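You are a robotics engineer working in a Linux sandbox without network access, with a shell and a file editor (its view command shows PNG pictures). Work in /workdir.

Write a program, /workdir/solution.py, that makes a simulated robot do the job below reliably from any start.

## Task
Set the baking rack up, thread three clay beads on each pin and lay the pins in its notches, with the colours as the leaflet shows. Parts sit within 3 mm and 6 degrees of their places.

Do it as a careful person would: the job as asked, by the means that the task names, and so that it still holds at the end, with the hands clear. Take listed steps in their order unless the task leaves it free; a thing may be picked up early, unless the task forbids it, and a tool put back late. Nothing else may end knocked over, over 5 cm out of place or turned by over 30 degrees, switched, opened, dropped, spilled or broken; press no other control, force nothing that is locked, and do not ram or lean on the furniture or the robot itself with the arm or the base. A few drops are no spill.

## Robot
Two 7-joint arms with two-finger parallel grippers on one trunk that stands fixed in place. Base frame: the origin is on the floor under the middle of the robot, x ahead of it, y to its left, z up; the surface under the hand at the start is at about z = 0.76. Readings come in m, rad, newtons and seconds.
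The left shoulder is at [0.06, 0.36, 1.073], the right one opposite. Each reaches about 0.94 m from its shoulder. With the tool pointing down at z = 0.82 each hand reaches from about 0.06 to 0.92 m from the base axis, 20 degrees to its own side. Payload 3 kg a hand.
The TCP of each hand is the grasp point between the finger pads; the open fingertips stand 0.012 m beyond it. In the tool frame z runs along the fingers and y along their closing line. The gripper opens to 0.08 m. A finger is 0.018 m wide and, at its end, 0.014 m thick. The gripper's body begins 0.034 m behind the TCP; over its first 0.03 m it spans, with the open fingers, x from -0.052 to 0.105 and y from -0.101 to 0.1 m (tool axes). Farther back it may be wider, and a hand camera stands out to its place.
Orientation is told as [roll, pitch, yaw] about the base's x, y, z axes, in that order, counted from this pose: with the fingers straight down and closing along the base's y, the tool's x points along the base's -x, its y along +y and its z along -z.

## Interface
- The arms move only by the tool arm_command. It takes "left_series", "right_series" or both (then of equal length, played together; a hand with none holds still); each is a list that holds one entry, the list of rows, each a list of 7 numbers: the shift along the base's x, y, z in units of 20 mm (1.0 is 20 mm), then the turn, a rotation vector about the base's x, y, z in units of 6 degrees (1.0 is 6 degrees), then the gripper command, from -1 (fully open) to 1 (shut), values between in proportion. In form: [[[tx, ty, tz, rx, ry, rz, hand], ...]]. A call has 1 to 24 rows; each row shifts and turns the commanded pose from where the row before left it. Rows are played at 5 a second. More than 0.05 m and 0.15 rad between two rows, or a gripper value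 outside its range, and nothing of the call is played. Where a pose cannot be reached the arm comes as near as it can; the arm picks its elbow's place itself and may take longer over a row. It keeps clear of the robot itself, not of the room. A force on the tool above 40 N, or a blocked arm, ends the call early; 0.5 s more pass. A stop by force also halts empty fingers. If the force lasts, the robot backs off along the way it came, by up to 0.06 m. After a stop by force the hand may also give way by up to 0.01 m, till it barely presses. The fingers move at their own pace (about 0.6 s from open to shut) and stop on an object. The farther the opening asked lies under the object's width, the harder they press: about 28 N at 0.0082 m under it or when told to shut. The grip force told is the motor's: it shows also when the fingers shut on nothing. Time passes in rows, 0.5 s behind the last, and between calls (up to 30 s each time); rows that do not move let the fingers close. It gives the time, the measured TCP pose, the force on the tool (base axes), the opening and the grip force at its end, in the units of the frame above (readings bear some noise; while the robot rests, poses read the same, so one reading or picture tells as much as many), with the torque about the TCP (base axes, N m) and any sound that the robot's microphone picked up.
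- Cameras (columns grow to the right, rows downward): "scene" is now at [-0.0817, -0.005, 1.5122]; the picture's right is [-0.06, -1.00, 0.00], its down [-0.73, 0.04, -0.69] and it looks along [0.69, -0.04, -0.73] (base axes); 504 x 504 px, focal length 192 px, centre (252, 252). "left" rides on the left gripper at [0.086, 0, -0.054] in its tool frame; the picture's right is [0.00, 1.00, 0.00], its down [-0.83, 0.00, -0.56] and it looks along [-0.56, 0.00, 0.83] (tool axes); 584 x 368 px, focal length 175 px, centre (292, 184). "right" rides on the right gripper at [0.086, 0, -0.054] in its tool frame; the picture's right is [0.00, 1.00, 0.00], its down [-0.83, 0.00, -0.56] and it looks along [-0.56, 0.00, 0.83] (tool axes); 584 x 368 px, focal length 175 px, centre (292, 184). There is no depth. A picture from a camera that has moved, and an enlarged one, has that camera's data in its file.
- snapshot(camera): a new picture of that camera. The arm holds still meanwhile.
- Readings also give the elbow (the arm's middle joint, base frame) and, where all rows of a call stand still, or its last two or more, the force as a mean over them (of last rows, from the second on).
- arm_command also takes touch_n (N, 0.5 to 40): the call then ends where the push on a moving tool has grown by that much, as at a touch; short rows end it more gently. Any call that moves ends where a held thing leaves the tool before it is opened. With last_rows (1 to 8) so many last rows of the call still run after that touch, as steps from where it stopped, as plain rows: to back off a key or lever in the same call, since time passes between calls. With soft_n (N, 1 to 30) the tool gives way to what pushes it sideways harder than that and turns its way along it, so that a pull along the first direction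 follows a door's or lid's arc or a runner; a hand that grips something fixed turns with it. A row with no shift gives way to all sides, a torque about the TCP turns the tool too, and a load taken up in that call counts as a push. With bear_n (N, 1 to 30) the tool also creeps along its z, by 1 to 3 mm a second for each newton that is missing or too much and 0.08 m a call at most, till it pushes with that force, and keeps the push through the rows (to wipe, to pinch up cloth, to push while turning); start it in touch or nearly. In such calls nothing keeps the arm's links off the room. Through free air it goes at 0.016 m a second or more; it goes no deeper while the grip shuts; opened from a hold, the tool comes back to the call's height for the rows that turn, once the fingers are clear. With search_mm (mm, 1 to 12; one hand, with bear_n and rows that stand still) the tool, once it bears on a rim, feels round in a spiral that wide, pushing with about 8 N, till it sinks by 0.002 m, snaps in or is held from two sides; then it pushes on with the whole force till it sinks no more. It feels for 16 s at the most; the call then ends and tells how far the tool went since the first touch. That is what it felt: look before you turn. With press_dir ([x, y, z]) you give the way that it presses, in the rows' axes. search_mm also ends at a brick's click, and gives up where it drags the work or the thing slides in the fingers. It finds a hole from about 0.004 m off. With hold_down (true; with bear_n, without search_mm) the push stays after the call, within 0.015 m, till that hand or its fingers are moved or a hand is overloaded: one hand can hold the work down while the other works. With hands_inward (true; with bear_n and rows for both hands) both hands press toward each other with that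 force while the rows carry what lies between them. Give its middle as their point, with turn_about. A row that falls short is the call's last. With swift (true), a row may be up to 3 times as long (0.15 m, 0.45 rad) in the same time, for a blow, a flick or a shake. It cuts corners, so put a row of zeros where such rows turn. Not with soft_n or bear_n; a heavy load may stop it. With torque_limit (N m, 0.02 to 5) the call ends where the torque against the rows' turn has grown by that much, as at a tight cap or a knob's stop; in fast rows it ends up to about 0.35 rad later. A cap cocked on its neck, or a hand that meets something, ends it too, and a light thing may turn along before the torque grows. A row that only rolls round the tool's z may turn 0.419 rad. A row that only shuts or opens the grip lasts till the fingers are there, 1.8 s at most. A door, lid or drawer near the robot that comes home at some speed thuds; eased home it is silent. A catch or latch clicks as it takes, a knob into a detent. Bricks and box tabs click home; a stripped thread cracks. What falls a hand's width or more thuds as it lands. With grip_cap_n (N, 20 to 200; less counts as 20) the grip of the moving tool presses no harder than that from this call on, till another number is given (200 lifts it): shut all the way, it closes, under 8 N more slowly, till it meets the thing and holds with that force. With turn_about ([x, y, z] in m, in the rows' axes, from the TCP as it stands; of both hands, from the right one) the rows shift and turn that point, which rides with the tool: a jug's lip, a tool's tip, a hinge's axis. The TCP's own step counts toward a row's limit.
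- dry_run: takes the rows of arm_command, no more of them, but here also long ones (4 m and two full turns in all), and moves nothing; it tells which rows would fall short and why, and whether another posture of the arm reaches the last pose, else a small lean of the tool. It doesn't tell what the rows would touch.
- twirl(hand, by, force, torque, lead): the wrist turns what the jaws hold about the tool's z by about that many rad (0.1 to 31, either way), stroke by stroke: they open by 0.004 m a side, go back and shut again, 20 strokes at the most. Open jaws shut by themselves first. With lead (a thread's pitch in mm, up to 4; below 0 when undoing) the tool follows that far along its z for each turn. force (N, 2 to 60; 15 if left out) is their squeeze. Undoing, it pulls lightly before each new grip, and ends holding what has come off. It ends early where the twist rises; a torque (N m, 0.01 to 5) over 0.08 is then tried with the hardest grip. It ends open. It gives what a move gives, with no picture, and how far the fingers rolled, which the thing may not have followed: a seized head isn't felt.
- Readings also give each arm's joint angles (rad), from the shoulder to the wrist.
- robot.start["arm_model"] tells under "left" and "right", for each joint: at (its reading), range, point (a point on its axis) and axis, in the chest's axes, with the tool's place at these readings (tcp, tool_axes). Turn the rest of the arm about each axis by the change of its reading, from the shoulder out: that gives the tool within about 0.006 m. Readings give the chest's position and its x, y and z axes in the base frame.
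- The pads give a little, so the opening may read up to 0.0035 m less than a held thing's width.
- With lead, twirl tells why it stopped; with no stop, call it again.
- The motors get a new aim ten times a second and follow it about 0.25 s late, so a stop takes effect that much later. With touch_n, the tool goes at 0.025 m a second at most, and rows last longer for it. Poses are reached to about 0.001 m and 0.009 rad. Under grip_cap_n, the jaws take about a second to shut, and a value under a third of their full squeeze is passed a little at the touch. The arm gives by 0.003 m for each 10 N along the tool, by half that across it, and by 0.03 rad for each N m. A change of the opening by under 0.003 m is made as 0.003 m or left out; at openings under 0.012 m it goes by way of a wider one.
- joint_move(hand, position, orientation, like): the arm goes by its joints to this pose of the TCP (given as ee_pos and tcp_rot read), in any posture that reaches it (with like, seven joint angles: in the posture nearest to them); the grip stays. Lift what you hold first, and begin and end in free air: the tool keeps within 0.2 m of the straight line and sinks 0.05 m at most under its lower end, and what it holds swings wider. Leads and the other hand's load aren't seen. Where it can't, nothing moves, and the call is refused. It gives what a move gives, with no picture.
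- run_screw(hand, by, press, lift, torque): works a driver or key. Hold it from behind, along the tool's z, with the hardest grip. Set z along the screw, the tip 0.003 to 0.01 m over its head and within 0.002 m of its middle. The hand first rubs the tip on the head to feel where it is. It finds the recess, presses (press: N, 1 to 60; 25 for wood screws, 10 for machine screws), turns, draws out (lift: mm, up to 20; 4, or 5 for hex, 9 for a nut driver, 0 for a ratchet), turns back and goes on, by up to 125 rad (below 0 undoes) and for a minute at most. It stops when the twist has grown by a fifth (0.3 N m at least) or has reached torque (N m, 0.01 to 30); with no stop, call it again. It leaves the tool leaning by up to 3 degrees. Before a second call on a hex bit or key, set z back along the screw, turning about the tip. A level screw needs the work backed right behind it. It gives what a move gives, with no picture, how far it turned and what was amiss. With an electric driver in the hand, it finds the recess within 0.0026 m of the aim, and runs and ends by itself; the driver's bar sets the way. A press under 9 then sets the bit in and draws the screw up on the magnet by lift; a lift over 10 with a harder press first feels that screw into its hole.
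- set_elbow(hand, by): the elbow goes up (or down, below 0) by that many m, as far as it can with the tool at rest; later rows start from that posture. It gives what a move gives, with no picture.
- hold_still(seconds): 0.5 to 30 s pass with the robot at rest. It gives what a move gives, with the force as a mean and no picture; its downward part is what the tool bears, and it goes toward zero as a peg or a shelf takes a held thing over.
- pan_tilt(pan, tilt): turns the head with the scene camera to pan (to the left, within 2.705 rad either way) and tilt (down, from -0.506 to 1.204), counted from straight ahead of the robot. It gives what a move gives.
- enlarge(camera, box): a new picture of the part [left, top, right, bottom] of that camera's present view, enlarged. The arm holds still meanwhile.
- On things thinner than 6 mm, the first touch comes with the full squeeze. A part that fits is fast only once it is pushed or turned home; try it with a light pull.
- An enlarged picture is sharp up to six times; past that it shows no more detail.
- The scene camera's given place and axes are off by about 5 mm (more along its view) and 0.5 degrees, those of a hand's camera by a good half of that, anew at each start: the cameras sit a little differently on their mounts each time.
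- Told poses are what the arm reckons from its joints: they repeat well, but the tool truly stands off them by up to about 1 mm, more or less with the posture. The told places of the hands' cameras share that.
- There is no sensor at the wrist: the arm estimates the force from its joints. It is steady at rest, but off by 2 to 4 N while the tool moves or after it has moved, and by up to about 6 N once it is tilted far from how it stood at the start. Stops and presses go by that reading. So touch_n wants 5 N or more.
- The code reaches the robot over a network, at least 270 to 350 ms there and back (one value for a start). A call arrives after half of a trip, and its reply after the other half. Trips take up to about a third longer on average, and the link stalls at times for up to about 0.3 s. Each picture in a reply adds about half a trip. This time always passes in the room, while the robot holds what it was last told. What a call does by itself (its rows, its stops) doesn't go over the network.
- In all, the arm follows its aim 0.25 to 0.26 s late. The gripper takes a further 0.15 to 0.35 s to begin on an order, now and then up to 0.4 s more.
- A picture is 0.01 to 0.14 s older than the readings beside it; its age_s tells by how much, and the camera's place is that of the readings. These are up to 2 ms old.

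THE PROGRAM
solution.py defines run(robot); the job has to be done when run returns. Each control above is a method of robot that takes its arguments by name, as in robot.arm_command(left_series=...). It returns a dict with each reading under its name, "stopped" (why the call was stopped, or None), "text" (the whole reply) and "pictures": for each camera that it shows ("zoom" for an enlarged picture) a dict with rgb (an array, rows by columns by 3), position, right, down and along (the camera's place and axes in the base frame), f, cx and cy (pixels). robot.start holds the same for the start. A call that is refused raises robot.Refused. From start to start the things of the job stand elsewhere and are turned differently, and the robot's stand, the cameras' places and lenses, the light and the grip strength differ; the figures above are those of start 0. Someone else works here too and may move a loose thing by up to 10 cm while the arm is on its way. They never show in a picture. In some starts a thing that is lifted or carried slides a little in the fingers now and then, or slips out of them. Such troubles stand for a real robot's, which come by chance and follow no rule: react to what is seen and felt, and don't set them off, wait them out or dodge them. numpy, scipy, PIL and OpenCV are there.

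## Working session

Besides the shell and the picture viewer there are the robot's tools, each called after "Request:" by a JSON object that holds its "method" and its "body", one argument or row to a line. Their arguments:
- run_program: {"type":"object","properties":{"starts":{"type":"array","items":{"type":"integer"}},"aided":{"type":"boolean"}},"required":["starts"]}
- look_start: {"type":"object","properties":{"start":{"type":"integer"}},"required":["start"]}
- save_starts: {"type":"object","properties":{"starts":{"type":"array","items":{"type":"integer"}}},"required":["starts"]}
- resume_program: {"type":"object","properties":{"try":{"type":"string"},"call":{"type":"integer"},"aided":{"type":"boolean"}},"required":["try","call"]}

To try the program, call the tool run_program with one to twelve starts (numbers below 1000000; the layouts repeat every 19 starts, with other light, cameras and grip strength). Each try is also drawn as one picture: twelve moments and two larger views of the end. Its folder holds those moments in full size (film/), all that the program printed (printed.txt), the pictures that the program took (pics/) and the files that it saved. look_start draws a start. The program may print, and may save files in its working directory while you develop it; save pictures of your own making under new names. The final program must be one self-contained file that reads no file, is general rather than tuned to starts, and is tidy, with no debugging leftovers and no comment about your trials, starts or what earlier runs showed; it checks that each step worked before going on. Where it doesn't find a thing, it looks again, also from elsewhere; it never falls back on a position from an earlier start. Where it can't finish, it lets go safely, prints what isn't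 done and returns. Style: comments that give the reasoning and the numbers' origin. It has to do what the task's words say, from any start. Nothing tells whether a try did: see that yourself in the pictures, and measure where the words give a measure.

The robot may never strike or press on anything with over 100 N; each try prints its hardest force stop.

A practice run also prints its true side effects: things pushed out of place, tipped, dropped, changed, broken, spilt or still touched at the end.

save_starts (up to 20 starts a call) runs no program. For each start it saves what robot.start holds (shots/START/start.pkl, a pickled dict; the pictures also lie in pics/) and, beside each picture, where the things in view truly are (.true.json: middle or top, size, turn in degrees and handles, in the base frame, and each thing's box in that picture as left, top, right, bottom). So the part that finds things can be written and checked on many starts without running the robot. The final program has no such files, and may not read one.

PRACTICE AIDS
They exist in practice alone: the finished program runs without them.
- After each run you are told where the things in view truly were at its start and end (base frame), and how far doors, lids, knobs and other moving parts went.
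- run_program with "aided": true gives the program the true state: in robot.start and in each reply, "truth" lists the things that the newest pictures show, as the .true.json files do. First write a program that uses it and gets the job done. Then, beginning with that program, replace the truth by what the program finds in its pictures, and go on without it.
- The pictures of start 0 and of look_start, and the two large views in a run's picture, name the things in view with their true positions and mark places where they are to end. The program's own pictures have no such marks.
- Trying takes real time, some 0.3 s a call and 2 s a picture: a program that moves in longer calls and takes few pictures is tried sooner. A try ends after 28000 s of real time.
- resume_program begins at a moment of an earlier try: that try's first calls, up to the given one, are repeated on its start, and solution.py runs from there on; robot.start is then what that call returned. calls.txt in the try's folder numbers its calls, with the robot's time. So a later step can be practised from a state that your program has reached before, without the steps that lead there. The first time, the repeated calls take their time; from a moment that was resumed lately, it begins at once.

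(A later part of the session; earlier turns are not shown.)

```bash
cd /workdir && cat src/h_job.py
```

```text
# ---------------------------------------------------------------------------
# The job
# ---------------------------------------------------------------------------

# How a hand takes a bead: the arm, its pose, its opening, and the tilt at which the bead's hole is upright.
Grasp = namedtuple("Grasp", "arm pose opening upright")
# Tilts before and after turning a part upright; the camera must not dip to the floor in either.
QUARTER_TURNS = (35, -55), (25, -65), (-15, 75)
REACHING_TILTS = vec(0, -15, 15, -30, 30, -45, 45) * DEG
# Where a side is tried, by about a slot's play: across (mm), along (mm) and turned (degrees).
SEATING_HOPS = (0, 0, 0), (0, 1.2, 0), (0, -1.2, 0), (0.8, 0, 0), (-0.8, 0, 0), (0, 0, 0.5), (0, 0, -0.5), (0, 3, 0), (0, -3, 0)
PIN_OPENING = 18 * MM
STANDING_HOPS = [(0.3 * k * (-1) ** k, 0, 0) for k in range(18)]


class Job(Bench):
    """Each step looks first, returns True if it sees its work done, and else works on it."""

    def __init__(self, robot):
        super().__init__(robot)
        self.opened_to = None       # set while the fingers are round a part
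        self.taken_at = None        # the pose in which the hand has lifted a part
        self.ways_out = []          # ways to get rid of that part, the best first
        self.mounted, self.lifted, self.laid = set(), set(), set()

    def take(self, arm, pose, least, most, lower=0.0):
        """Come down round a part with open fingers, and grip it; they may go lower to feel for the floor."""
        self.opened_to = arm.opening
        arm.settle(pose.at_height(arm.p[2]))
        # A stop comes a quarter of a second late, so the floor is met at half the speed.
        if arm.feel(pose.moved(-lower * UP), step=(2 if lower else 4) * MM, touch=8):
            if arm.p[2] - pose.p[2] > 2 * MM:
                raise Trouble("the fingers met something on their way down")
            pose = pose.at_height(arm.p[2] + 1 * MM)
        arm.settle(pose)
        if not least < arm.grip(0.0) < most:
            raise Trouble(f"the fingers closed to {arm.width / MM:.1f} mm")

    def lift(self, name, points, radius, rise, put_back=None):
        """Draw a part straight up, slowly, since it may have to leave a slot or hole."""
        arm = self.active
        self.room.things.pop(name, None)
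        self.load, self.taken_at = cubes((points - arm.p) @ arm.R, radius), arm.pose
        self.ways_out = [put_back] * bool(put_back) + [self.set_down, self.take_back]
        arm.move(arm.pose.moved(rise * UP), step=5 * MM)

    def let_go(self, opening=None):
        arm = self.active
        arm.grip(opening or self.opened_to)
        self.load = self.opened_to = None
        arm.move(arm.pose.moved(40 * MM * UP), step=15 * MM)

    def set_down(self, useful=lambda pose: True):
        """Lower the held part onto a free spot of the mat, leaning as it did when it was taken."""
        arm, tilt = self.active, self.taken_at.tilt
        middles, corners = self.load.mean(2), box_points(self.load, 1)
        things = np.concatenate(list(self.room.things.values()))
        spots = self.board.at(sheet(vec(0.06, -0.04, MAT), vec(0.2, 0, 0), vec(0, 0.12, 0), 20 * MM)).reshape(-1, 3)

        def options():
            for spot in sorted(spots, key=lambda spot: np.linalg.norm(spot - self.board.origin)):
                for yaw in self.yaws(arm, spot, 45 * DEG, self.board.yaw):
                    pose = holding(middles.mean(0), spot, yaw, tilt)
                    pose = pose.at_height(spot[2] - (corners @ pose.R[2]).min())
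                    points = pose.p + middles @ pose.R.T
                    # At least a finger's thickness stays free all round.
                    free = np.linalg.norm((points[:, None] - things[:, :3])[..., :2], axis=2).min()
                    if free > 25 * MM and np.ptp(np.r_[self.room.floor(points, 25 * MM), self.room.floor(points, -15 * MM)]) == 0:
                        rating = self.room.rate(arm, pose.moved(3 * MM * UP), self.opened_to)
                        yield rating and rating * min(free / (45 * MM), 1) * useful(pose), pose

        pose = best(options())
        if pose is None:
            raise Trouble("there is no free spot on the mat")
        self.travel(arm, pose.moved(30 * MM * UP))
        arm.feel(pose.moved(-4 * MM * UP), step=3 * MM)

    def take_back(self):
        """Lower the held part onto the place from which it was taken."""
        self.travel(self.active, self.taken_at.moved(30 * MM * UP))
        self.active.feel(self.taken_at)

    def clear_hand(self):
        """After a step broke off: put down what the hand still holds, and come up."""
        if self.load is not None and self.active.holds:
            # The ways take turns until one works, so that the fingers never open in mid-air.
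            self.ways_out.append(self.ways_out.pop(0))
            self.ways_out[-1]()
        if self.opened_to:
            self.let_go()

    def note(self, trouble):
        print(f"Trying again: {trouble}.")
        dbg('TROUBLE', trouble, self.arms[0].readings['time_s'], self.room and self.active and self.board.local(self.active.p).round(3))
        if self.room and self.heading_for:
            self.room.mishaps.append(self.heading_for)

    def deliver(self, action):
        """Try to put the held part in its place, three times if the hand still holds it."""
        for attempt in range(3):
            try:
                return action(attempt)
            except Trouble as trouble:
                if attempt == 2 or not self.active.holds:
                    raise
                self.note(trouble)
                self.active.venture(self.active.rising(20 * MM))

    # --- Sides -------------------------------------------------------------

    def plan_side(self, side, plate):
        """The arm, its opening, its poses for taking a side by its faces and for seating it, and the seat; or None."""
        normal, lengthwise, up = plate.R.T
        # The closing fingers right a side that leans.
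        if abs(normal[2]) > np.sin(30 * DEG):
            return None
        opening = 16 * MM + 50 * MM * abs(normal[2])
        name, near = ("side", side), [("side", 0), ("side", 1)]

        def rate(arm, pose, without=()):
            # Next to the sides there is never much room, so they do not count in the rating.
            return self.room.rate(arm, pose, opening, near) if self.room.gap([pose], opening, without) > 1.5 * MM else None

        def options(k):
            seat = self.base.at(SIDE_SEATS[k])
            # The hand is wider than the way to the pins, so it has to pass between two of them.
            for tilt, along, arm in itertools.product(vec(0, -7, 7, -15, 15, -25, 25, 35, 45) * DEG,
                                                      vec(7.5, 0, -7.5, 20, -20, 32, -32, 52, -52) * MM,
                                                      self.by_preference()):
                for yaw in self.yaws(arm, plate.centre, np.pi, heading(normal) + np.pi / 2):
                    pitch = np.arctan2(up @ level(yaw), up[2])
                    forward = lengthwise * np.sign(lengthwise @ (np.cos(pitch) * level(yaw) - np.sin(pitch) * UP))
                    take = Pose(plate.centre + along * forward + 6 * MM * up, yaw, tilt + pitch)
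                    rating = rate(arm, take) if abs(take.tilt) < 80 * DEG else None
                    for turned in sorted(self.yaws(arm, seat, np.pi, self.base.yaw + np.pi / 2) if rating else (),
                                         key=lambda turned: abs(turned - yaw)):
                        put = Pose(seat + along * level(turned) + 6 * MM * UP, turned, tilt)
                        # The farther from its middle a side is held, the more a slight turn moves its far end.
                        worth = (1 - 3 * abs(along)) * (1 - 0.02 * abs(turned - yaw))
                        yield both(rating, rate(arm, put, [name]), worth), (arm, opening, take, put, k)

        # Where no grasp suits the slot by the pins, the other slot serves for changing the grasp.
        return best(options(side)) or (best(options(1)) if side == 0 else None)

    def mount_side(self, side):
        """Stand a side in its slot in the base."""
        self.find_base()
        plate = self.find_side(side)
        base, seat = self.base, self.base.at(SIDE_SEATS[side])
        if np.linalg.norm(plate.centre - seat) < TOLERANCE and abs(plate.R[2, 1]) < 1.5 * DEG and is_upright(plate):
            self.mounted.add(side)
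            return True
        plan = self.plan_side(side, plate)
        if plan is None:
            return self.raise_side(side, plate)
        arm, arm.opening, take, put, k = plan
        dbg('side', side, k, arm.name, round(take.tilt / DEG), round(put.tilt / DEG), (self.base.local(put.p) / MM).round())
        self.travel(arm, take.moved(40 * MM * UP))
        self.take(arm, take, 2.5 * MM, 7 * MM)
        put = put.moved(put.R @ (take.R.T @ (arm.p - take.p) * vec(1, 0, 1)))
        take = take._replace(p=arm.p)
        # Between the fingers it stands square.
        points = plate_points(plate, 20 * MM)
        points -= np.outer((points - arm.p) @ arm.R[:, 1], arm.R[:, 1])

        def put_back():
            self.travel(arm, take.moved(45 * MM * UP))
            self.insert_side(take, take.R[:, 1], SEATING_HOPS)

        def seat_it(attempt):
            # If it has slid along in the fingers, the slot lies a little aside.
            aside = (0, 5, -5)[attempt] * MM * base.R[:, 1]
            self.insert_side(self.hover(base, put.moved(aside), 55 * MM), put.R[:, 1], SEATING_HOPS)

        self.lift(("side", side), points, 5 * MM, 35 * MM, put_back if self.in_slot(side, plate) else None)
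        self.deliver(seat_it)
        self.enter_side(side, Plate(self.base.at(SIDE_SEATS[k]), self.base.R))
        self.let_go()

    def insert_side(self, put, across, hops):
        """Feel a held side into a slot, which is only 1.5 mm wider."""
        arm = self.active
        # Setting it down beside the slot levels it, and tells how far it hangs below the fingers.
        beside = put.moved(8 * MM * across)
        arm.move(beside.at_height(arm.p[2]), beside.moved(30 * MM * UP), step=10 * MM)
        if not arm.feel(beside.moved(-3 * MM * UP), touch=8):
            raise Trouble("the side does not come down beside its slot")
        rim = arm.p[2]
        # It is tried by hops, since circling under pressure would drag the loose base along.
        for aside, along, swing in hops:
            aim = Pose(Frame(put.p, heading(across)).at(aside * MM, along * MM, 0), put.yaw + swing * DEG, put.tilt)
            arm.move(arm.pose.at_height(rim + 4 * MM), step=5 * MM)
            arm.settle(aim.at_height(rim + 4 * MM))
            arm.feel(aim.at_height(rim - SLOT_DEPTH - 1 * MM), touch=8)
            dbg('  insert rim', round((rim - put.p[2]) / MM, 1), (self.base.R.T @ (arm.p - put.p) / MM).round(1), force(arm))
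            # Caught in the slot's mouth, it stops up to 3 mm under the rim.
            if arm.p[2] < rim - 3.5 * MM:
                return
        raise Trouble("the side does not go into its slot")

    # --- A side that has fallen --------------------------------------------

    def edge_grasps(self, side, plate, tilts=REACHING_TILTS):
        """Rated ways to take a side from above across its width, however it leans, as (arm, opening, pose)."""
        name, lengthwise = ("side", side), plate.R[:, 1]
        half_width, half_height = np.abs(np.array([level(heading(lengthwise) + np.pi / 2), UP]) @ plate.R * (1, 0, 1)) @ SIDE_HALF
        opening, points = 2 * half_width + 14 * MM, plate_points(plate, 8 * MM)
        # Unless it stands on edge, the fingers are to hold its lower edge as well.
        lowest = half_height * (half_width > 8 * MM)
        # The fingers are a little wider than a notch, but hold best between two.
        for tilt, along, arm in itertools.product(tilts, vec(20, -20, 54, -54, 10, -10, 30, -30, 46, -46) * MM, self.by_preference()):
            point = plate.centre + along * lengthwise
            for yaw in self.yaws(arm, point, np.pi, heading(lengthwise)):
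                pose = self.room.skim(Pose(point, yaw, tilt), opening)
                # The heights seen are good to 2 mm.
                under = point[2] - lowest - pose.p[2] + finger_drop(tilt)
                pose = pose.moved(max(under - 5 * MM, 0) * UP)
                x, _, z = ((points - pose.p) @ pose.R).T
                meets_palm = ((np.abs(x) < 25 * MM) & (z < -29 * MM)).any()
                if under > -4.5 * MM and not meets_palm and self.room.is_alone(pose, opening, name):
                    yield self.room.rate(arm, pose, opening, [name]), (arm, opening, pose)

    def plan_standing(self, side, plate):
        """The grasp, the pose that stands a side on end in a slot, and how it stands then; or None."""
        slope = np.arccos(min(abs(plate.R[2, 0]), 1))
        # One that leans turns between the closing fingers, and so cannot be aimed at a slot.
        if 10 * DEG < slope < 80 * DEG:
            return None
        facing = np.pi / 2 * (slope > 45 * DEG)
        onward = {}

        def options():
            for tilt, upright in np.array(QUARTER_TURNS) * DEG:
                for rating, (arm, opening, take) in self.edge_grasps(side, plate, [tilt]):
                    # The half that is held has to be the one that goes up.
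                    if rating is None or ((take.p - plate.centre) @ level(take.yaw) > 0) != (upright < tilt):
                        continue
                    centre, R = take.R.T @ (plate.centre - take.p), take.R.T @ plate.R
                    for k, slot in enumerate(self.free_slots(side)):
                        frame = self.frame_of(slot)
                        middle = slot + (SIDE_HALF[1] - SIDE_HALF[2]) * UP
                        for yaw in self.yaws(arm, slot, np.pi, frame.yaw + facing):
                            put = holding(centre, middle, yaw, upright + wrap(-np.arctan2(R[0, 1], R[2, 1]) - upright, np.pi))
                            standing, fit = Plate(middle, put.R @ R), self.room.rate(arm, put, opening, [("side", side)])
                            key = k, standing.R[:, 2] @ frame.R[:, 1] > 0
                            if fit is not None and key not in onward:
                                onward[key] = self.plan_side(side, standing) is not None
                            yield both(rating, fit, onward.get(key, 0)), (arm, opening, take, put, standing)

        return best(options())

    def raise_side(self, side, plate):
        """Bring a fallen side a step nearer to where it can be taken by its faces.

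        The hand is too wide to get a finger under it.  So it is taken by its
        edges and stood on end in a slot; before that it may have to be laid
        flat in the open, and before that to be pushed out of a gap.
        """
        plan = self.plan_standing(side, plate)
        grasp = plan[:3] if plan else best(self.edge_grasps(side, plate))
< truncated lines 263-546 >
... FAR_PATCHES]):
            scores, places = zip(*self.spot_beads(patch, beads))
            if min(scores) > 0.1 and self.measure_loose(pin, np.mean(places, 0)):
                return
        raise Trouble(f"the {PIN_NAMES[pin]} pin is not to be found")

    def plan_pin(self, pin, skewer):
        """The arm, and its poses for taking a pin by its tip and for laying it; or None."""
        name, (middle, axis, _) = ("pin", pin), skewer
        # The grasp point is so near the tip that the fingers stay outside the rack.
        reach = PIN_LENGTH / 2 - 5.5 * MM
        point, goal = middle + reach * axis, self.in_notches(pin, reach + 0.5 * MM)
        # With the camera on the collar's side it sees the held pin well; the other way round is for need.
        stances = (0, 45, 1), (0, 35, 1), (0, 55, 0.95), (0, 25, 0.9), (0, 15, 0.8), (180, -15, 0.6), (180, -25, 0.6)

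        def rate(arm, pose):
            # Next to the right side there is never much room, so it does not count in the rating.
            return self.room.rate(arm, pose, PIN_OPENING, [name, ("side", 1)])

        def options():
            for (about, tilt, worth), arm in itertools.product(stances, self.by_preference()):
                about, tilt = about * DEG, tilt * DEG
                puts = (Pose(goal, yaw, tilt) for yaw in self.yaws(arm, goal, 2 * np.pi, self.base.yaw + about))
                put = best((rate(arm, pose), pose) for pose in puts)
                ways = (15 * DEG, self.board.yaw) if axis[2] > 0.99 else (2 * np.pi, heading(axis) + about)
                for yaw in self.yaws(arm, point, *ways) if put else ():
                    take = Pose(point, yaw, tilt + wrap(about - np.arctan2(axis[2], axis @ level(yaw))))
                    # On the mat, the pin comes between the pads some way toward their ends.
                    rise = max(self.room.skim(take, PIN_OPENING).p[2] - point[2], 0)
                    take = take.moved(rise * UP)
                    if rise < 7.5 * MM and self.room.gap([take], PIN_OPENING, [name]) > 0:
                        yield both(rate(arm, take), rate(arm, put), worth), (arm, take, put)

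        return best(options())

    def shift_pin(self, pin):
        """Take a fallen pin by its middle bead, and lay it on the mat so that its tip can be taken."""
        name, opening, (middle, axis, beads) = ("pin", pin), 32 * MM, self.pins[pin]
        centre = middle + beads[1] * axis

        def options():
            for tilt, arm in itertools.product(REACHING_TILTS, self.by_preference()):
                for yaw in self.yaws(arm, centre, np.pi, heading(axis)):
                    pose = Pose(centre + 4 * MM * UP, yaw, tilt)
                    rise = max(self.room.skim(pose, opening).p[2] - pose.p[2], 0)
                    pose = pose.moved(rise * UP)
                    if rise < 5 * MM and self.room.is_alone(pose, opening, name):
                        yield self.room.rate(arm, pose, opening, [name]), (arm, pose)

        # A steep pin would slide out of its beads.
        choice = best(options()) if axis[2] < 0.5 else None
        if choice is None:
            raise Trouble(f"no hand can get at the {PIN_NAMES[pin]} pin")
        arm, take = choice
        dbg('shift pin', pin, arm.name, round(take.tilt / DEG))
        arm.opening = opening
        self.travel(arm, take.moved(45 * MM * UP))
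        self.take(arm, take, 17 * MM, 26 * MM)
        held = Skewer(arm.R.T @ (middle - arm.p), arm.R.T @ axis, beads)
        self.lift(name, skewer_balls(self.pins[pin])[:, :3], BEAD_RADIUS, 30 * MM)

        def flat(pose):
            place = vec(*(pose.p + pose.R @ held.middle)[:2], self.board.origin[2] + MAT + BEAD_RADIUS - BEAD_SAG)
            return Skewer(place, level(heading(pose.R @ held.axis)), beads)

        self.set_down(lambda pose: self.plan_pin(pin, flat(pose)) is not None)
        self.enter_pin(pin, flat(arm.pose))
        self.let_go()

    def pin_in_hand(self, pin, held):
        """Measure a held pin anew, since it may have slid out a little or sagged; all in tool axes."""
        arm = self.active
        view = self.look(arm.p + skewer_balls(held)[:, :3] @ arm.R.T, 15 * MM)
        sideways = np.cross(held.axis, vec(0, 1, 0))
        turns = (arm.R @ turn(vec(0, sag, 0)) @ turn(swing * sideways)
                 for sag in vec(0, -7, -14, 7) * DEG for swing in vec(0, 1.5, -1.5) * DEG)
        guesses = [Skewer(arm.p + R @ (held.middle - out * held.axis), R @ held.axis, held.beads)
                   for R in turns for out in vec(0, 5, 10) * MM]
        seen = fit_skewer([view], self.colours[pin], guesses, vec(3 * MM, 1.5 * MM, 3 * MM, 1.5 * DEG, 4 * DEG, 0.5 * MM))
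        if seen is None:
            raise Trouble(f"the {PIN_NAMES[pin]} pin is not to be seen in the hand")
        dbg('  pin in hand', ((arm.R.T @ (seen.middle - arm.p) - held.middle) / MM).round(1), ((arm.R.T @ seen.axis - held.axis) / DEG).round(1))
        return Skewer(arm.R.T @ (seen.middle - arm.p), arm.R.T @ seen.axis, seen.beads)

    def hang_pin(self, pin, held):
        """Bring a held pin upright over its hole.  Returns the hand's pose with the pin in the hole."""
        arm, hole = self.active, self.board.at(PIN_FEET[pin])
        foot, tilt = held.middle - PIN_LENGTH / 2 * held.axis, -np.arctan2(-held.axis[0], -held.axis[2])
        poses = (holding(foot, hole, yaw, tilt) for yaw in self.yaws(arm, hole, 15 * DEG, self.board.yaw))
        pose = best((self.room.rate(arm, pose, PIN_OPENING, [("pin", pin)]), pose) for pose in poses)
        if pose is None:
            raise Trouble(f"the hand cannot hold the {PIN_NAMES[pin]} pin over the block")
        self.travel(arm, pose.moved(45 * MM * UP))
        return pose

    def stand_pin(self, pin, held):
        """Put a held pin into its hole in the block."""
        arm, hole = self.active, self.board.at(PIN_FEET[pin])
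        yaw = self.hang_pin(pin, held).yaw
        middle, axis, _ = self.pin_in_hand(pin, held._replace(beads=STACKED))
        pose = holding(middle - PIN_LENGTH / 2 * axis, hole, yaw, -np.arctan2(-axis[0], -axis[2]))
        depth = PIN_BLOCK[2] - PIN_FEET[pin, 2]
        # The pointed foot finds the hole from 1.6 mm off, so these tries cover 6 mm all round.
        for aside in [2.5 * MM * ring * level(2 * np.pi * k / n) for ring, n in enumerate((1, 6, 12)) for k in range(n)]:
            arm.settle(pose.moved(aside + (depth + 6 * MM) * UP))
            arm.feel(pose.moved(aside))
            dbg('  stand', ((arm.p - pose.p) / MM).round(1))
            if arm.p[2] < pose.p[2] + depth / 2:
                return self.enter_standing(pin, 3)
            arm.move(arm.pose.moved(6 * MM * UP), step=3 * MM)
        raise Trouble(f"the {PIN_NAMES[pin]} pin does not go into its hole")

    def carry_pin(self, pin):
        """Take a threaded pin by its tip, turn it level and lay it in its notches."""
        plan = self.plan_pin(pin, self.pins[pin])
        if plan is None:
            return self.shift_pin(pin)
        arm, take, put = plan
        dbg('pin', pin, arm.name, round(take.tilt / DEG))
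        base, (middle, axis, beads) = self.base, self.pins[pin]
        arm.opening = PIN_OPENING
        self.travel(arm, take.moved(35 * MM * UP))
        self.take(arm, take, 2 * MM, 7 * MM)
        held = Skewer(arm.R.T @ (middle - arm.p), arm.R.T @ axis, beads)
        self.lifted.add(pin)

        def lay_it(_):
            nonlocal held
            # Beads that have slid toward the tip would meet the side, so they are let slide back.
            if held.beads[-1] > BEAD_PLACES[-1] + 1 * MM:
                self.hang_pin(pin, held)
                held = held._replace(beads=STACKED)
            self.hover(base, put, 35 * MM)
            held = self.pin_in_hand(pin, held)
            axis = arm.R @ held.axis
            yaw = arm.pose.yaw + wrap(self.base.yaw - heading(axis))
            tilt = arm.pose.tilt + np.arctan(axis[2] / (axis @ level(arm.pose.yaw)))

            def pose(shift, rise):
                return holding(held.middle, self.in_notches(pin, shift) + rise * UP, yaw, tilt)

            # It goes down 3 mm to the right, where collar and beads have equal room, and slides home at the bottom.
            arm.settle(pose(3 * MM, 22 * MM))
            arm.feel(pose(3 * MM, 1.5 * MM))
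            if arm.p[2] > pose(3 * MM, 6 * MM).p[2]:
                raise Trouble(f"the {PIN_NAMES[pin]} pin does not go into its notches")
            arm.resync()
            arm.feel(pose(-0.2 * MM, 0.5 * MM), step=1 * MM)
            dbg('  lay', (self.base.R.T @ (arm.p - pose(0.3 * MM, 0.5 * MM).p) / MM).round(1), force(arm))

        self.lift(("pin", pin), skewer_balls(self.pins[pin])[:, :3], BEAD_RADIUS, 40 * MM, lambda: self.stand_pin(pin, held))
        self.deliver(lay_it)
        self.enter_pin(pin, Skewer(self.in_notches(pin), self.base.R[:, 0], STACKED))
        self.let_go()

    def measure_laid(self, pin):
        """A pin that lies in its notches with the right beads on it, in the base's frame; or None."""
        # Seen aslant from the front or the back, a pin that rides high stands out as well.
        for slants in (30, 20), (10, 40):
            self.view(self.in_notches(pin), 0.16, slants, self.base.yaw + np.pi / 2, np.pi)
            if not self.see_base():
                self.find_base()
                continue
            base = self.base
            view = self.look([self.in_notches(pin, way * PIN_LENGTH / 2) for way in (-1, 1)], 15 * MM)
            guesses = [Skewer(base.at(shift, NOTCHES[pin], NOTCH_HEIGHT), base.R[:, 0], STACKED + slide)
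                       for shift in vec(0, 4, -4) * MM for slide in vec(0, 3.5, 7) * MM]
            seen = fit_skewer([view], self.colours[pin], guesses, vec(2 * MM, 1.5 * MM, 1 * MM, 1.5 * DEG, 1.5 * DEG, 2 * MM))
            if seen and all(has_colour(view, seen.middle + along * seen.axis, colour, self.colours)
                            for along, colour in zip(seen.beads, self.colours[pin])):
                self.enter_pin(pin, seen)
                seen = Skewer(base.local(seen.middle), seen.axis @ base.R, seen.beads)
                dbg('  laid', pin, ((seen.middle - vec(0, NOTCHES[pin], NOTCH_HEIGHT)) / MM).round(1), (seen.axis[1:] / DEG).round(1), ((seen.middle[0] + seen.beads - BEAD_PLACES) / MM).round(1))
                return seen
        return None

    def slide_beads(self, pin, place, shift):
        """Slide a bead along its pin; it pushes those in its way."""
        # Between the beads of two pins there are 18 mm, which leaves a finger 2 mm on either side.
        opening, rack = 26 * MM, [("pin", k) for k in range(3)] + [("side", 0), ("side", 1)]
        middle, axis, beads = self.pins[pin]
        centre = middle + beads[place] * axis - BEAD_SAG * UP
        # Toward the middle of the rack the fingers keep farther from the sides.
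        point = centre + 7 * MM * UP + (1 - place) * 2 * MM * axis
        poses = ((arm, Pose(point, yaw, tilt * DEG)) for tilt in (0, 10, -10) for arm in self.by_preference()
                 for yaw in self.yaws(arm, centre, np.pi, self.base.yaw))
        choice = best((self.room.rate(arm, pose, opening, rack), (arm, pose)) for arm, pose in poses)
        if choice is None:
            raise Trouble(f"no hand can get at the beads of the {PIN_NAMES[pin]} pin")
        arm, pose = choice
        arm.opening = opening
        self.travel(arm, pose.moved(45 * MM * UP))
        found = fit_bead(self.look(centre, 20 * MM), self.colours[pin, place], [(centre, axis)], np.diag([2, 2, 0.7]) * MM, 2 * DEG)
        dbg('  slide', place, round(shift / MM, 1), arm.name, found and (self.base.R.T @ (found[0] - centre) / MM).round(1))
        self.take(arm, pose.moved((found[0] - centre) * vec(1, 1, 0)) if found else pose, 17 * MM, 26 * MM)
        arm.feel(arm.pose.moved(shift * axis), step=1 * MM, touch=8)
        dbg('  slid', (self.base.R.T @ (arm.p - pose.p) / MM).round(1), force(arm))
        self.let_go()

    def lay(self, pin):
        """Lay a threaded pin in its notches, with its beads where the leaflet draws them."""
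        self.laid.discard(pin)
        seen = self.measure_laid(pin) if pin in self.lifted else None
        if seen is None:
            self.find_base()
            self.find_pin(pin)
            return self.carry_pin(pin)
        # The limits leave room within the tolerance for the play in slots and notches.
        off = seen.middle - vec(0, NOTCHES[pin], NOTCH_HEIGHT)
        if abs(off[0]) > 1.8 * MM or np.linalg.norm(off) > TOLERANCE or seen.axis[0] < np.cos(3 * DEG):
            return self.carry_pin(pin)
        # The beads came down against the collar, and the leaflet has them up to 4 mm from there.
        short = BEAD_PLACES - seen.beads - off[0] / 2
        if np.abs(short).max() + abs(off[0]) / 2 < 1.9 * MM:
            self.laid.add(pin)
            return True
        way = np.sign(short[np.abs(short).argmax()])
        stray = np.flatnonzero(way * short > 0.8 * MM)
        self.slide_beads(pin, stray[0 if way > 0 else -1], short[stray].mean())

    # --- All of it ---------------------------------------------------------

    def insist(self, step, *arguments):
        """Repeat a step until it sees its work done."""
        if self.room:
            self.room.mishaps.clear()
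        for _ in range(14):
            try:
                self.clear_hand()
                if step(*arguments):
                    return
            except (Trouble, self.robot.Refused) as trouble:
                self.note(trouble)
        raise Trouble("a step keeps failing")

    def do(self):
        for step in self.calibrate, self.find_kit, self.read_colours, self.survey:
            self.insist(step)
        for side in range(2):
            self.insist(self.mount_side, side)
        for bead in self.beads:
            self.insist(self.thread, bead)
        # Work on one pin may disturb the others, so the first two are looked at again.
        for pin in 0, 1, 2, 0, 1:
            self.insist(self.lay, pin)

    def withdraw(self):
        """Leave the work with empty hands."""
        if self.active:
            self.park(self.active)
        return True

    def undone(self):
        yield from (f"side {side + 1} is not in the base" for side in range(2) if side not in self.mounted)
        if not self.beads:
            yield "no bead is threaded"
        yield from (f"{bead.name} is not threaded" for bead in self.beads if not bead.threaded)
        yield from (f"the {name} pin is not laid" for pin, name in enumerate(PIN_NAMES) if pin not in self.laid)


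def run(robot):
    job = Job(robot)
    for part in job.do, lambda: job.insist(job.withdraw):
        try:
            part()
        except Trouble as trouble:
            print(f"Giving up: {trouble}.")
    undone = list(job.undone())
    print(f"Not done: {'; '.join(undone)}." if undone else "The rack is set up and all three pins lie in it.")
```

```bash
cd /workdir && sed -n 260,550p src/h_job.py
```

```text
        """
        plan = self.plan_standing(side, plate)
        grasp = plan[:3] if plan else best(self.edge_grasps(side, plate))
        if grasp is None:
            return self.slide_side(side, plate)
        arm, arm.opening, take = grasp
        dbg('edge grasp', arm.name, round(take.tilt / DEG), plan and (round(plan[3].tilt / DEG), (self.board.local(plan[4].centre) / MM).round()))
        self.travel(arm, take.moved(40 * MM * UP))
        self.take(arm, take, 2.5 * MM, 52 * MM, lower=3 * MM)
        centre, R = arm.R.T @ (plate.centre - arm.p), arm.R.T @ plate.R
        self.lift(("side", side), plate_points(plate, 20 * MM), 5 * MM, 25 * MM)
        if plan:
            put, standing = plan[3:]
            self.travel(arm, put.moved(45 * MM * UP))
            self.insert_side(put, self.frame_of(standing.centre).R[:, 0], STANDING_HOPS)
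            self.enter_side(side, standing)
        else:
            def flat(pose):
                return Plate((pose.p + pose.R @ centre) * (1, 1, 0) + (self.board.origin[2] + MAT + SIDE_HALF[0]) * UP,
                             np.c_[UP, level(pose.yaw), np.cross(UP, level(pose.yaw))])

            self.set_down(lambda pose: any(rating for rating, _ in self.edge_grasps(side, flat(pose), [QUARTER_TURNS[0][0] * DEG])))
            self.enter_side(side, Plate(arm.p + arm.R @ centre, arm.R @ R))
        self.let_go()

    def slide_side(self, side, plate):
        """Slide a side along its length until the fingers find room beside it."""
        name, opening = ("side", side), 4 * MM
        lengthwise = level(heading(plate.R[:, 1]))
        points = plate_points(plate, 10 * MM)
        others = np.concatenate([things for other, things in self.room.things.items() if other != name])
        sunk = max((self.room.floor(points, 0.0) - points[:, 2]).max(), 0)

        def options():
            for way in lengthwise, -lengthwise:
                for shift in np.arange(20, 160, 10) * MM:
                    moved, there = Plate(plate.centre + shift * way, plate.R), points + shift * way
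                    near = np.linalg.norm(there[:, None] - others[:, :3], axis=2).min(0) < others[:, 3]
                    # A bead in the way is pushed along; anything else ends the way, as does the board's edge.
                    if ((self.room.floor(there, -2 * MM) - there[:, 2]).max() > sunk + 3 * MM or (others[near, 3] < BEAD_RADIUS).any()
                            or not within(BOARD, self.board.local(moved.centre), -30 * MM)):
                        break
                    if self.plan_side(side, moved) or best(self.edge_grasps(side, moved)):
                        yield from tracks(way, shift + 10 * MM)
                        break

        def tracks(way, shift):
            ahead, across = plate.R[:, 1] * np.sign(plate.R[:, 1] @ way), plate.R[:, 2]
            # The fingertips start 5 mm clear of its rear end; where that is out of reach, they drag it by its face.
            contacts = [(-SIDE_HALF[1] * ahead - 22 * MM * way + aside * across, False, 1 - 5 * abs(aside))
                        for aside in vec(0, 10, -10, 20, -20) * MM]
            contacts += [(along * ahead, True, 0.6) for along in vec(20, 50, -20, -50) * MM if abs(plate.R[2, 0]) > np.cos(35 * DEG)]
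            for (contact, drag, worth), tilt, arm in itertools.product(contacts, REACHING_TILTS, self.by_preference()):
                start = plate.centre + contact
                for yaw in self.yaws(arm, start, np.pi / 4, heading(way)):
                    track = [Pose(start + gone * way, yaw, tilt) for gone in np.linspace(0, shift + 5 * MM, 12)]
                    # They pass over the highest floor on their way.
                    z = max(self.room.skim(pose, opening).p[2] for pose in track) - finger_drop(tilt)
                    z = max(z, start[2] + (SIDE_HALF[0] if drag else -8 * MM))
                    track = [pose.at_height(z + finger_drop(tilt)) for pose in track]
                    if z < start[2] + (5 * MM if drag else 1.5 * MM) and self.room.gap(track, opening, [name]) > 3 * MM:
                        ratings = (self.room.rate(arm, pose, opening, [name]) for pose in (track[0], track[-1]))
                        yield both(*ratings, worth - 2 * shift), (arm, track[0], track[-1], drag)

        choice = best(options())
        if choice is None:
            raise Trouble("no hand can get at the fallen side")
        arm, first, last, drag = choice
        dbg('drag' if drag else 'push', arm.name, round(first.tilt / DEG), (self.board.R.T @ (last.p - first.p) / MM).round())
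        arm.opening = opening
        self.travel(arm, first.moved(40 * MM * UP))
        self.opened_to = opening
        arm.settle(first.moved(40 * MM * UP))
        arm.feel(first.moved(-4 * MM * drag * UP), step=4 * MM, touch=8)
        arm.resync()
        way = unit(last.p - first.p)
        if drag:
            arm.play(arm.path([last.at_height(arm.p[2])], 4 * MM), bear_n=7, press_dir=(-UP).tolist())
            arm.resync()
        else:
            arm.feel(last.at_height(arm.p[2]), step=4 * MM, touch=12)
            arm.move(arm.pose.moved(-5 * MM * way), step=3 * MM)
        dbg('  slid', (self.board.R.T @ (arm.p - last.p) / MM).round(1), force(arm))
        self.enter_side(side, Plate(plate.centre + ((arm.p - first.p) @ way) * way, plate.R))
        self.let_go()

    # --- Beads -------------------------------------------------------------

    def grasps(self, bead, centre, axis, any_way=False):
        """Rated ways to take a loose bead; any_way gives up on being able to thread it from the grasp."""
        lying = axis[2] < 0.5 and not any_way
        # A lying bead is taken with the tool leaning along its hole, and then turned by a right angle.
        tilts = QUARTER_TURNS if lying else [(t, t) for t in (0, -8, 8, -16, 16, 28, 40)]
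        # The opening, and how far the fingers stand ahead of the bead and aside of it.
        stances = [(40, 0, 0), (30, 0, 0), (30, 4, 0), (30, -4, 0)]
        if any_way:
            # Where the hand has no room over the bead, one of the closing fingers sweeps it along.
            stances += [(30 + 2 * abs(aside), ahead, aside) for aside in (12, -12, 24, -24) for ahead in (0, 4, -4)]
        for (tilt, upright), arm in itertools.product(np.array(tilts) * DEG, self.by_preference()):
            # The lowest corner of a fingertip stays 2.5 mm off the floor.
            height = self.room.floor(centre, 0.0) + 2.5 * MM + finger_drop(tilt)
            yaws = self.yaws(arm, centre, np.pi, heading(axis)) if lying else self.yaws(arm, centre, 15 * DEG, self.board.yaw)
            for (opening, ahead, aside), yaw in itertools.product(np.array(stances) * MM, yaws):
                pose = Pose(Frame(centre, yaw).at(ahead, aside, 0), yaw, tilt).at_height(height)
                if self.room.gap([pose], 2 * BEAD_RADIUS, [bead]) > 0:
                    yield self.room.rate(arm, pose, opening, [bead]), Grasp(arm, pose, opening, upright)

    def tip(self, pin):
        return self.pins[pin].middle + PIN_LENGTH / 2 * self.pins[pin].axis

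    def measure_pin(self, pin):
        """Find how a pin leans in its hole.  Each look tells its place across the view, so it takes two."""
        foot, beads = self.board.at(PIN_FEET[pin]), self.pins[pin].beads
        top = foot + PIN_LENGTH * UP
        bare = min(PIN_LENGTH - COLLAR_TOP - len(beads) * BEAD_LENGTH - 12 * MM, 45 * MM)
        views, yaws = [], []
        for _ in range(4):
            self.view(top - bare / 2 * UP, 0.13, (45, 35, 55), step=15 * DEG, unlike=yaws[-2:])
            yaws.append(self.active.pose.yaw)
            views.append(self.look([top, top - bare * UP], 12 * MM))
            tip = fit_standing_pin(views, foot, bare) if len(views) > 1 else None
            if tip is not None:
                axis = unit(tip - foot)
                self.enter_pin(pin, Skewer(tip - PIN_LENGTH / 2 * axis, axis, beads))
                return
        raise Trouble(f"the {PIN_NAMES[pin]} pin is not to be seen in the block")

    def threadings(self, arm, pin, held, tilt):
        """Rated poses in which a held bead is well down on a pin."""
        target = self.tip(pin) - 7 * MM * UP
        for yaw in self.yaws(arm, target, 15 * DEG, self.board.yaw):
            pose = holding(held, target, yaw, tilt)
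            yield self.room.rate(arm, pose, 34 * MM, [("pin", pin)], least=4 * MM), pose

    def plan_bead(self, bead, centre, axis, least=0.0):
        """The best grasp from which the same hand can thread the bead, or None."""
        onward = {}

        def options():
            for rating, grasp in self.grasps(bead, centre, axis):
                key = grasp.arm, grasp.upright
                if rating is not None and key not in onward:
                    held = grasp.pose.R.T @ (centre - grasp.pose.p)
                    pose = best(self.threadings(grasp.arm, bead.pin, held, grasp.upright))
                    onward[key] = pose and self.room.rate(grasp.arm, pose, 34 * MM, [("pin", bead.pin)])
                yield both(rating, onward.get(key)), grasp

        return best(options(), least)

    def pick_bead(self, bead, grasp, centre, axis):
        """Take a bead.  Returns its centre and axis in tool axes."""
        arm, pose = grasp.arm, grasp.pose
        arm.opening = grasp.opening
        self.travel(arm, pose.moved(45 * MM * UP))
        found = self.measure_bead(bead, centre, 8 * MM)
        if found is None or abs(found[1] @ axis) < np.cos(15 * DEG):
            raise Trouble(f"{bead.name} is no longer as it was")
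        swing = 0.0 if axis[2] > 0.5 else wrap(heading(found[1]) - heading(axis), np.pi)
        self.take(arm, Pose(pose.p + (found[0] - centre) * vec(1, 1, 0), pose.yaw + swing, pose.tilt), 17 * MM, 26 * MM)
        held = (arm.R.T @ (found[0] - arm.p)) * vec(1, 0, 1), arm.R.T @ found[1]
        self.lift(bead, found[0], BEAD_RADIUS, 25 * MM, self.take_back)
        return held

    def bead_in_hand(self, bead, centre, axis):
        """Measure a held bead anew, since it may have slid or turned; all in tool axes."""
        arm = self.active
        view = self.look(arm.p + arm.R @ centre, 20 * MM)
        # Seen along its hole a bead is all but a ball, so then the hole is taken to point as it did.
        end_on = abs(unit(centre - CAMERA_MOUNT) @ axis) > np.cos(35 * DEG)
        swings, sway = ((0,), 0.01 * DEG) if end_on else ((0, 25, -25), 10 * DEG)
        guesses = [(arm.p + arm.R @ (centre + vec(x, 0, z) * MM), arm.R @ turn(vec(0, swing * DEG, 0)) @ axis)
                   for swing in swings for x in (0, 5, -5) for z in (0, 5, -5)]
        found = fit_bead(view, bead.colour, guesses, np.diag([2, 0.6, 2]) * MM @ arm.R.T, sway, held=True)
        if found is None:
            raise Trouble(f"{bead.name} is not to be seen between the fingers")
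        dbg('  in hand', ((arm.R.T @ (found[0] - arm.p) - centre) / MM).round(1), ((arm.R.T @ found[1] - axis) / DEG).round(1))
        return arm.R.T @ (found[0] - arm.p), arm.R.T @ found[1]

    def thread(self, bead):
        """Put a bead on its pin, which stands in the block."""
        if bead.lifted and self.is_threaded(bead):
            return True
        centre, axis = self.find_bead(bead)
        bead.lifted = False
        grasp = self.plan_bead(bead, centre, axis)
        if grasp is None:
            return self.shift_bead(bead, centre, axis)
        arm, pin = grasp.arm, bead.pin
        dbg(bead.name, arm.name, 'tilt', round(grasp.pose.tilt / DEG), 'open', grasp.opening)
        held, axis = self.pick_bead(bead, grasp, centre, axis)
        bead.lifted = True

        def slip_on(_):
            nonlocal held, axis
            self.measure_pin(pin)
            held, axis = self.bead_in_hand(bead, held, axis)
            tilt = grasp.upright + wrap(-np.arctan2(axis[0], axis[2]) - grasp.upright, np.pi)
            goal = best(self.threadings(arm, pin, held, tilt))
            if goal is None:
                raise Trouble(f"the hand cannot hold {bead.name} over its pin")
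            self.travel(arm, goal.moved(36 * MM * UP))
            arm.settle(goal.moved(22 * MM * UP))
            arm.feel(goal)
            dbg('  thread tilt', round(tilt / DEG), ((arm.p - goal.p) / MM).round(1), force(arm))
            # From 9 mm on, the tip is through the hole's funnel.
            if arm.p[2] - goal.p[2] > 8 * MM:
                raise Trouble(f"{bead.name} does not go onto its pin")

        self.deliver(slip_on)
        self.let_go(34 * MM)

    def is_threaded(self, bead):
        """Whether the bead is seen in its place in the stack on its pin."""
        foot, height = self.board.at(PIN_FEET[bead.pin]), PIN_LENGTH / 2 + STACKED[bead.place]
        place, along_block = foot + height * UP, self.board.yaw + np.pi / 2
        # The falling bead may have tipped the pin to any side of its hole.
        middle, axis, _ = self.pins[bead.pin]
        leans = [axis, UP] + [turn(PIN_LEAN * level(yaw)) @ UP for yaw in np.arange(0, 360, 60) * DEG]
        guesses = [(foot + height * lean, lean) for lean in leans]
        for attempt in range(3):
            self.view(place, 0.17, (45, 35), step=15 * DEG, unlike=[along_block] + [self.active.pose.yaw] * attempt)
            view = self.look(place, 24 * MM)
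            found = fit_bead(view, bead.colour, guesses, np.diag([2, 2, 1.5]) * MM, 3 * DEG)
            # Within half a bead's length it cannot be a neighbour in the stack.
            if (found and np.linalg.norm(found[0] - place) < BEAD_LENGTH / 2
                    and has_colour(view, found[0], bead.colour, self.colours)):
                self.enter_pin(bead.pin, Skewer(middle, axis, STACKED[:bead.place + 1]))
                if np.linalg.norm(found[0] - guesses[0][0]) > 3 * MM:
                    self.measure_pin(bead.pin)
                bead.threaded = True
                return True
        return False

    def shift_bead(self, bead, centre, axis):
        """Move a bead to a free spot on the mat, and turn it so that it can be threaded from there."""
        grasp = best(self.grasps(bead, centre, axis, any_way=True))
        if grasp is None:
            raise Trouble(f"no hand can get at {bead.name}")
        dbg('shift', bead.name, grasp.arm.name, round(grasp.pose.tilt / DEG), grasp.opening)
        arm = grasp.arm
        held, hole = self.pick_bead(bead, grasp, centre, axis)

        def useful(pose):
            # The plan has to leave room for the bead's rolling a little.
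            return 1.0 if self.plan_bead(bead, pose.p + pose.R @ held, at_rest(pose.R @ hole), least=1.3) else 0.5

        self.set_down(useful)
        self.enter_bead(bead, arm.p + arm.R @ held)
        self.let_go(34 * MM)

    # --- Pins --------------------------------------------------------------

    def in_notches(self, pin, shift=0.0):
        return self.base.at(shift, NOTCHES[pin], NOTCH_HEIGHT)

    def measure_loose(self, pin, near):
        """Whether a threaded pin is found lying about a place.  Its height takes two looks."""
        views, yaws = [], []
        for slants in (30, 40, 20), (30, 40, 20), (15, 45), (45, 15):
            try:
                self.view(near, 0.19, slants, unlike=yaws[-2:])
            except NoRoute:
                continue
            yaws.append(self.active.pose.yaw)
            views.append(self.look(near, 80 * MM))
            seen = len(views) > 1 and spot_skewer(views[-2:], self.colours[pin], near)
            if seen:
                dbg('  loose pin', (self.board.local(seen.middle) / MM).round(1), (self.board.R.T @ seen.axis).round(2), ((seen.beads - STACKED) / MM).round(1),
                    [(self.board.local(np.array(t['centre'])) / MM).round().tolist() for t in self.active.readings.get('truth', []) if t['name'] == 'bead pin' and np.linalg.norm(t['centre'] - seen.middle) < .03])
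                self.enter_pin(pin, seen)
                return True
        return False

    def find_pin(self, pin):
        """Find a threaded pin that is not in its notches: in the block, or wherever it has fallen."""
        if pin not in self.lifted:
            return self.measure_pin(pin)
        middle, axis, _ = self.pins[pin]
        if axis[2] < 0.9 and self.measure_loose(pin, middle):
            return
        beads = [bead for bead in self.beads if bead.pin == pin]
        self.enter_standing(pin, 3)
        if self.is_threaded(beads[-1]):
            return self.measure_pin(pin)
        self.room.things.pop(("pin", pin))
        beads = [bead for bead in beads if not is_pale(bead.colour)]
        for patch in self.board.at(np.r_[FALL_PATCHES, PATCHES, FAR_PATCHES]):
            scores, places = zip(*self.spot_beads(patch, beads))
            if min(scores) > 0.1 and self.measure_loose(pin, np.mean(places, 0)):
                return
        raise Trouble(f"the {PIN_NAMES[pin]} pin is not to be found")
```

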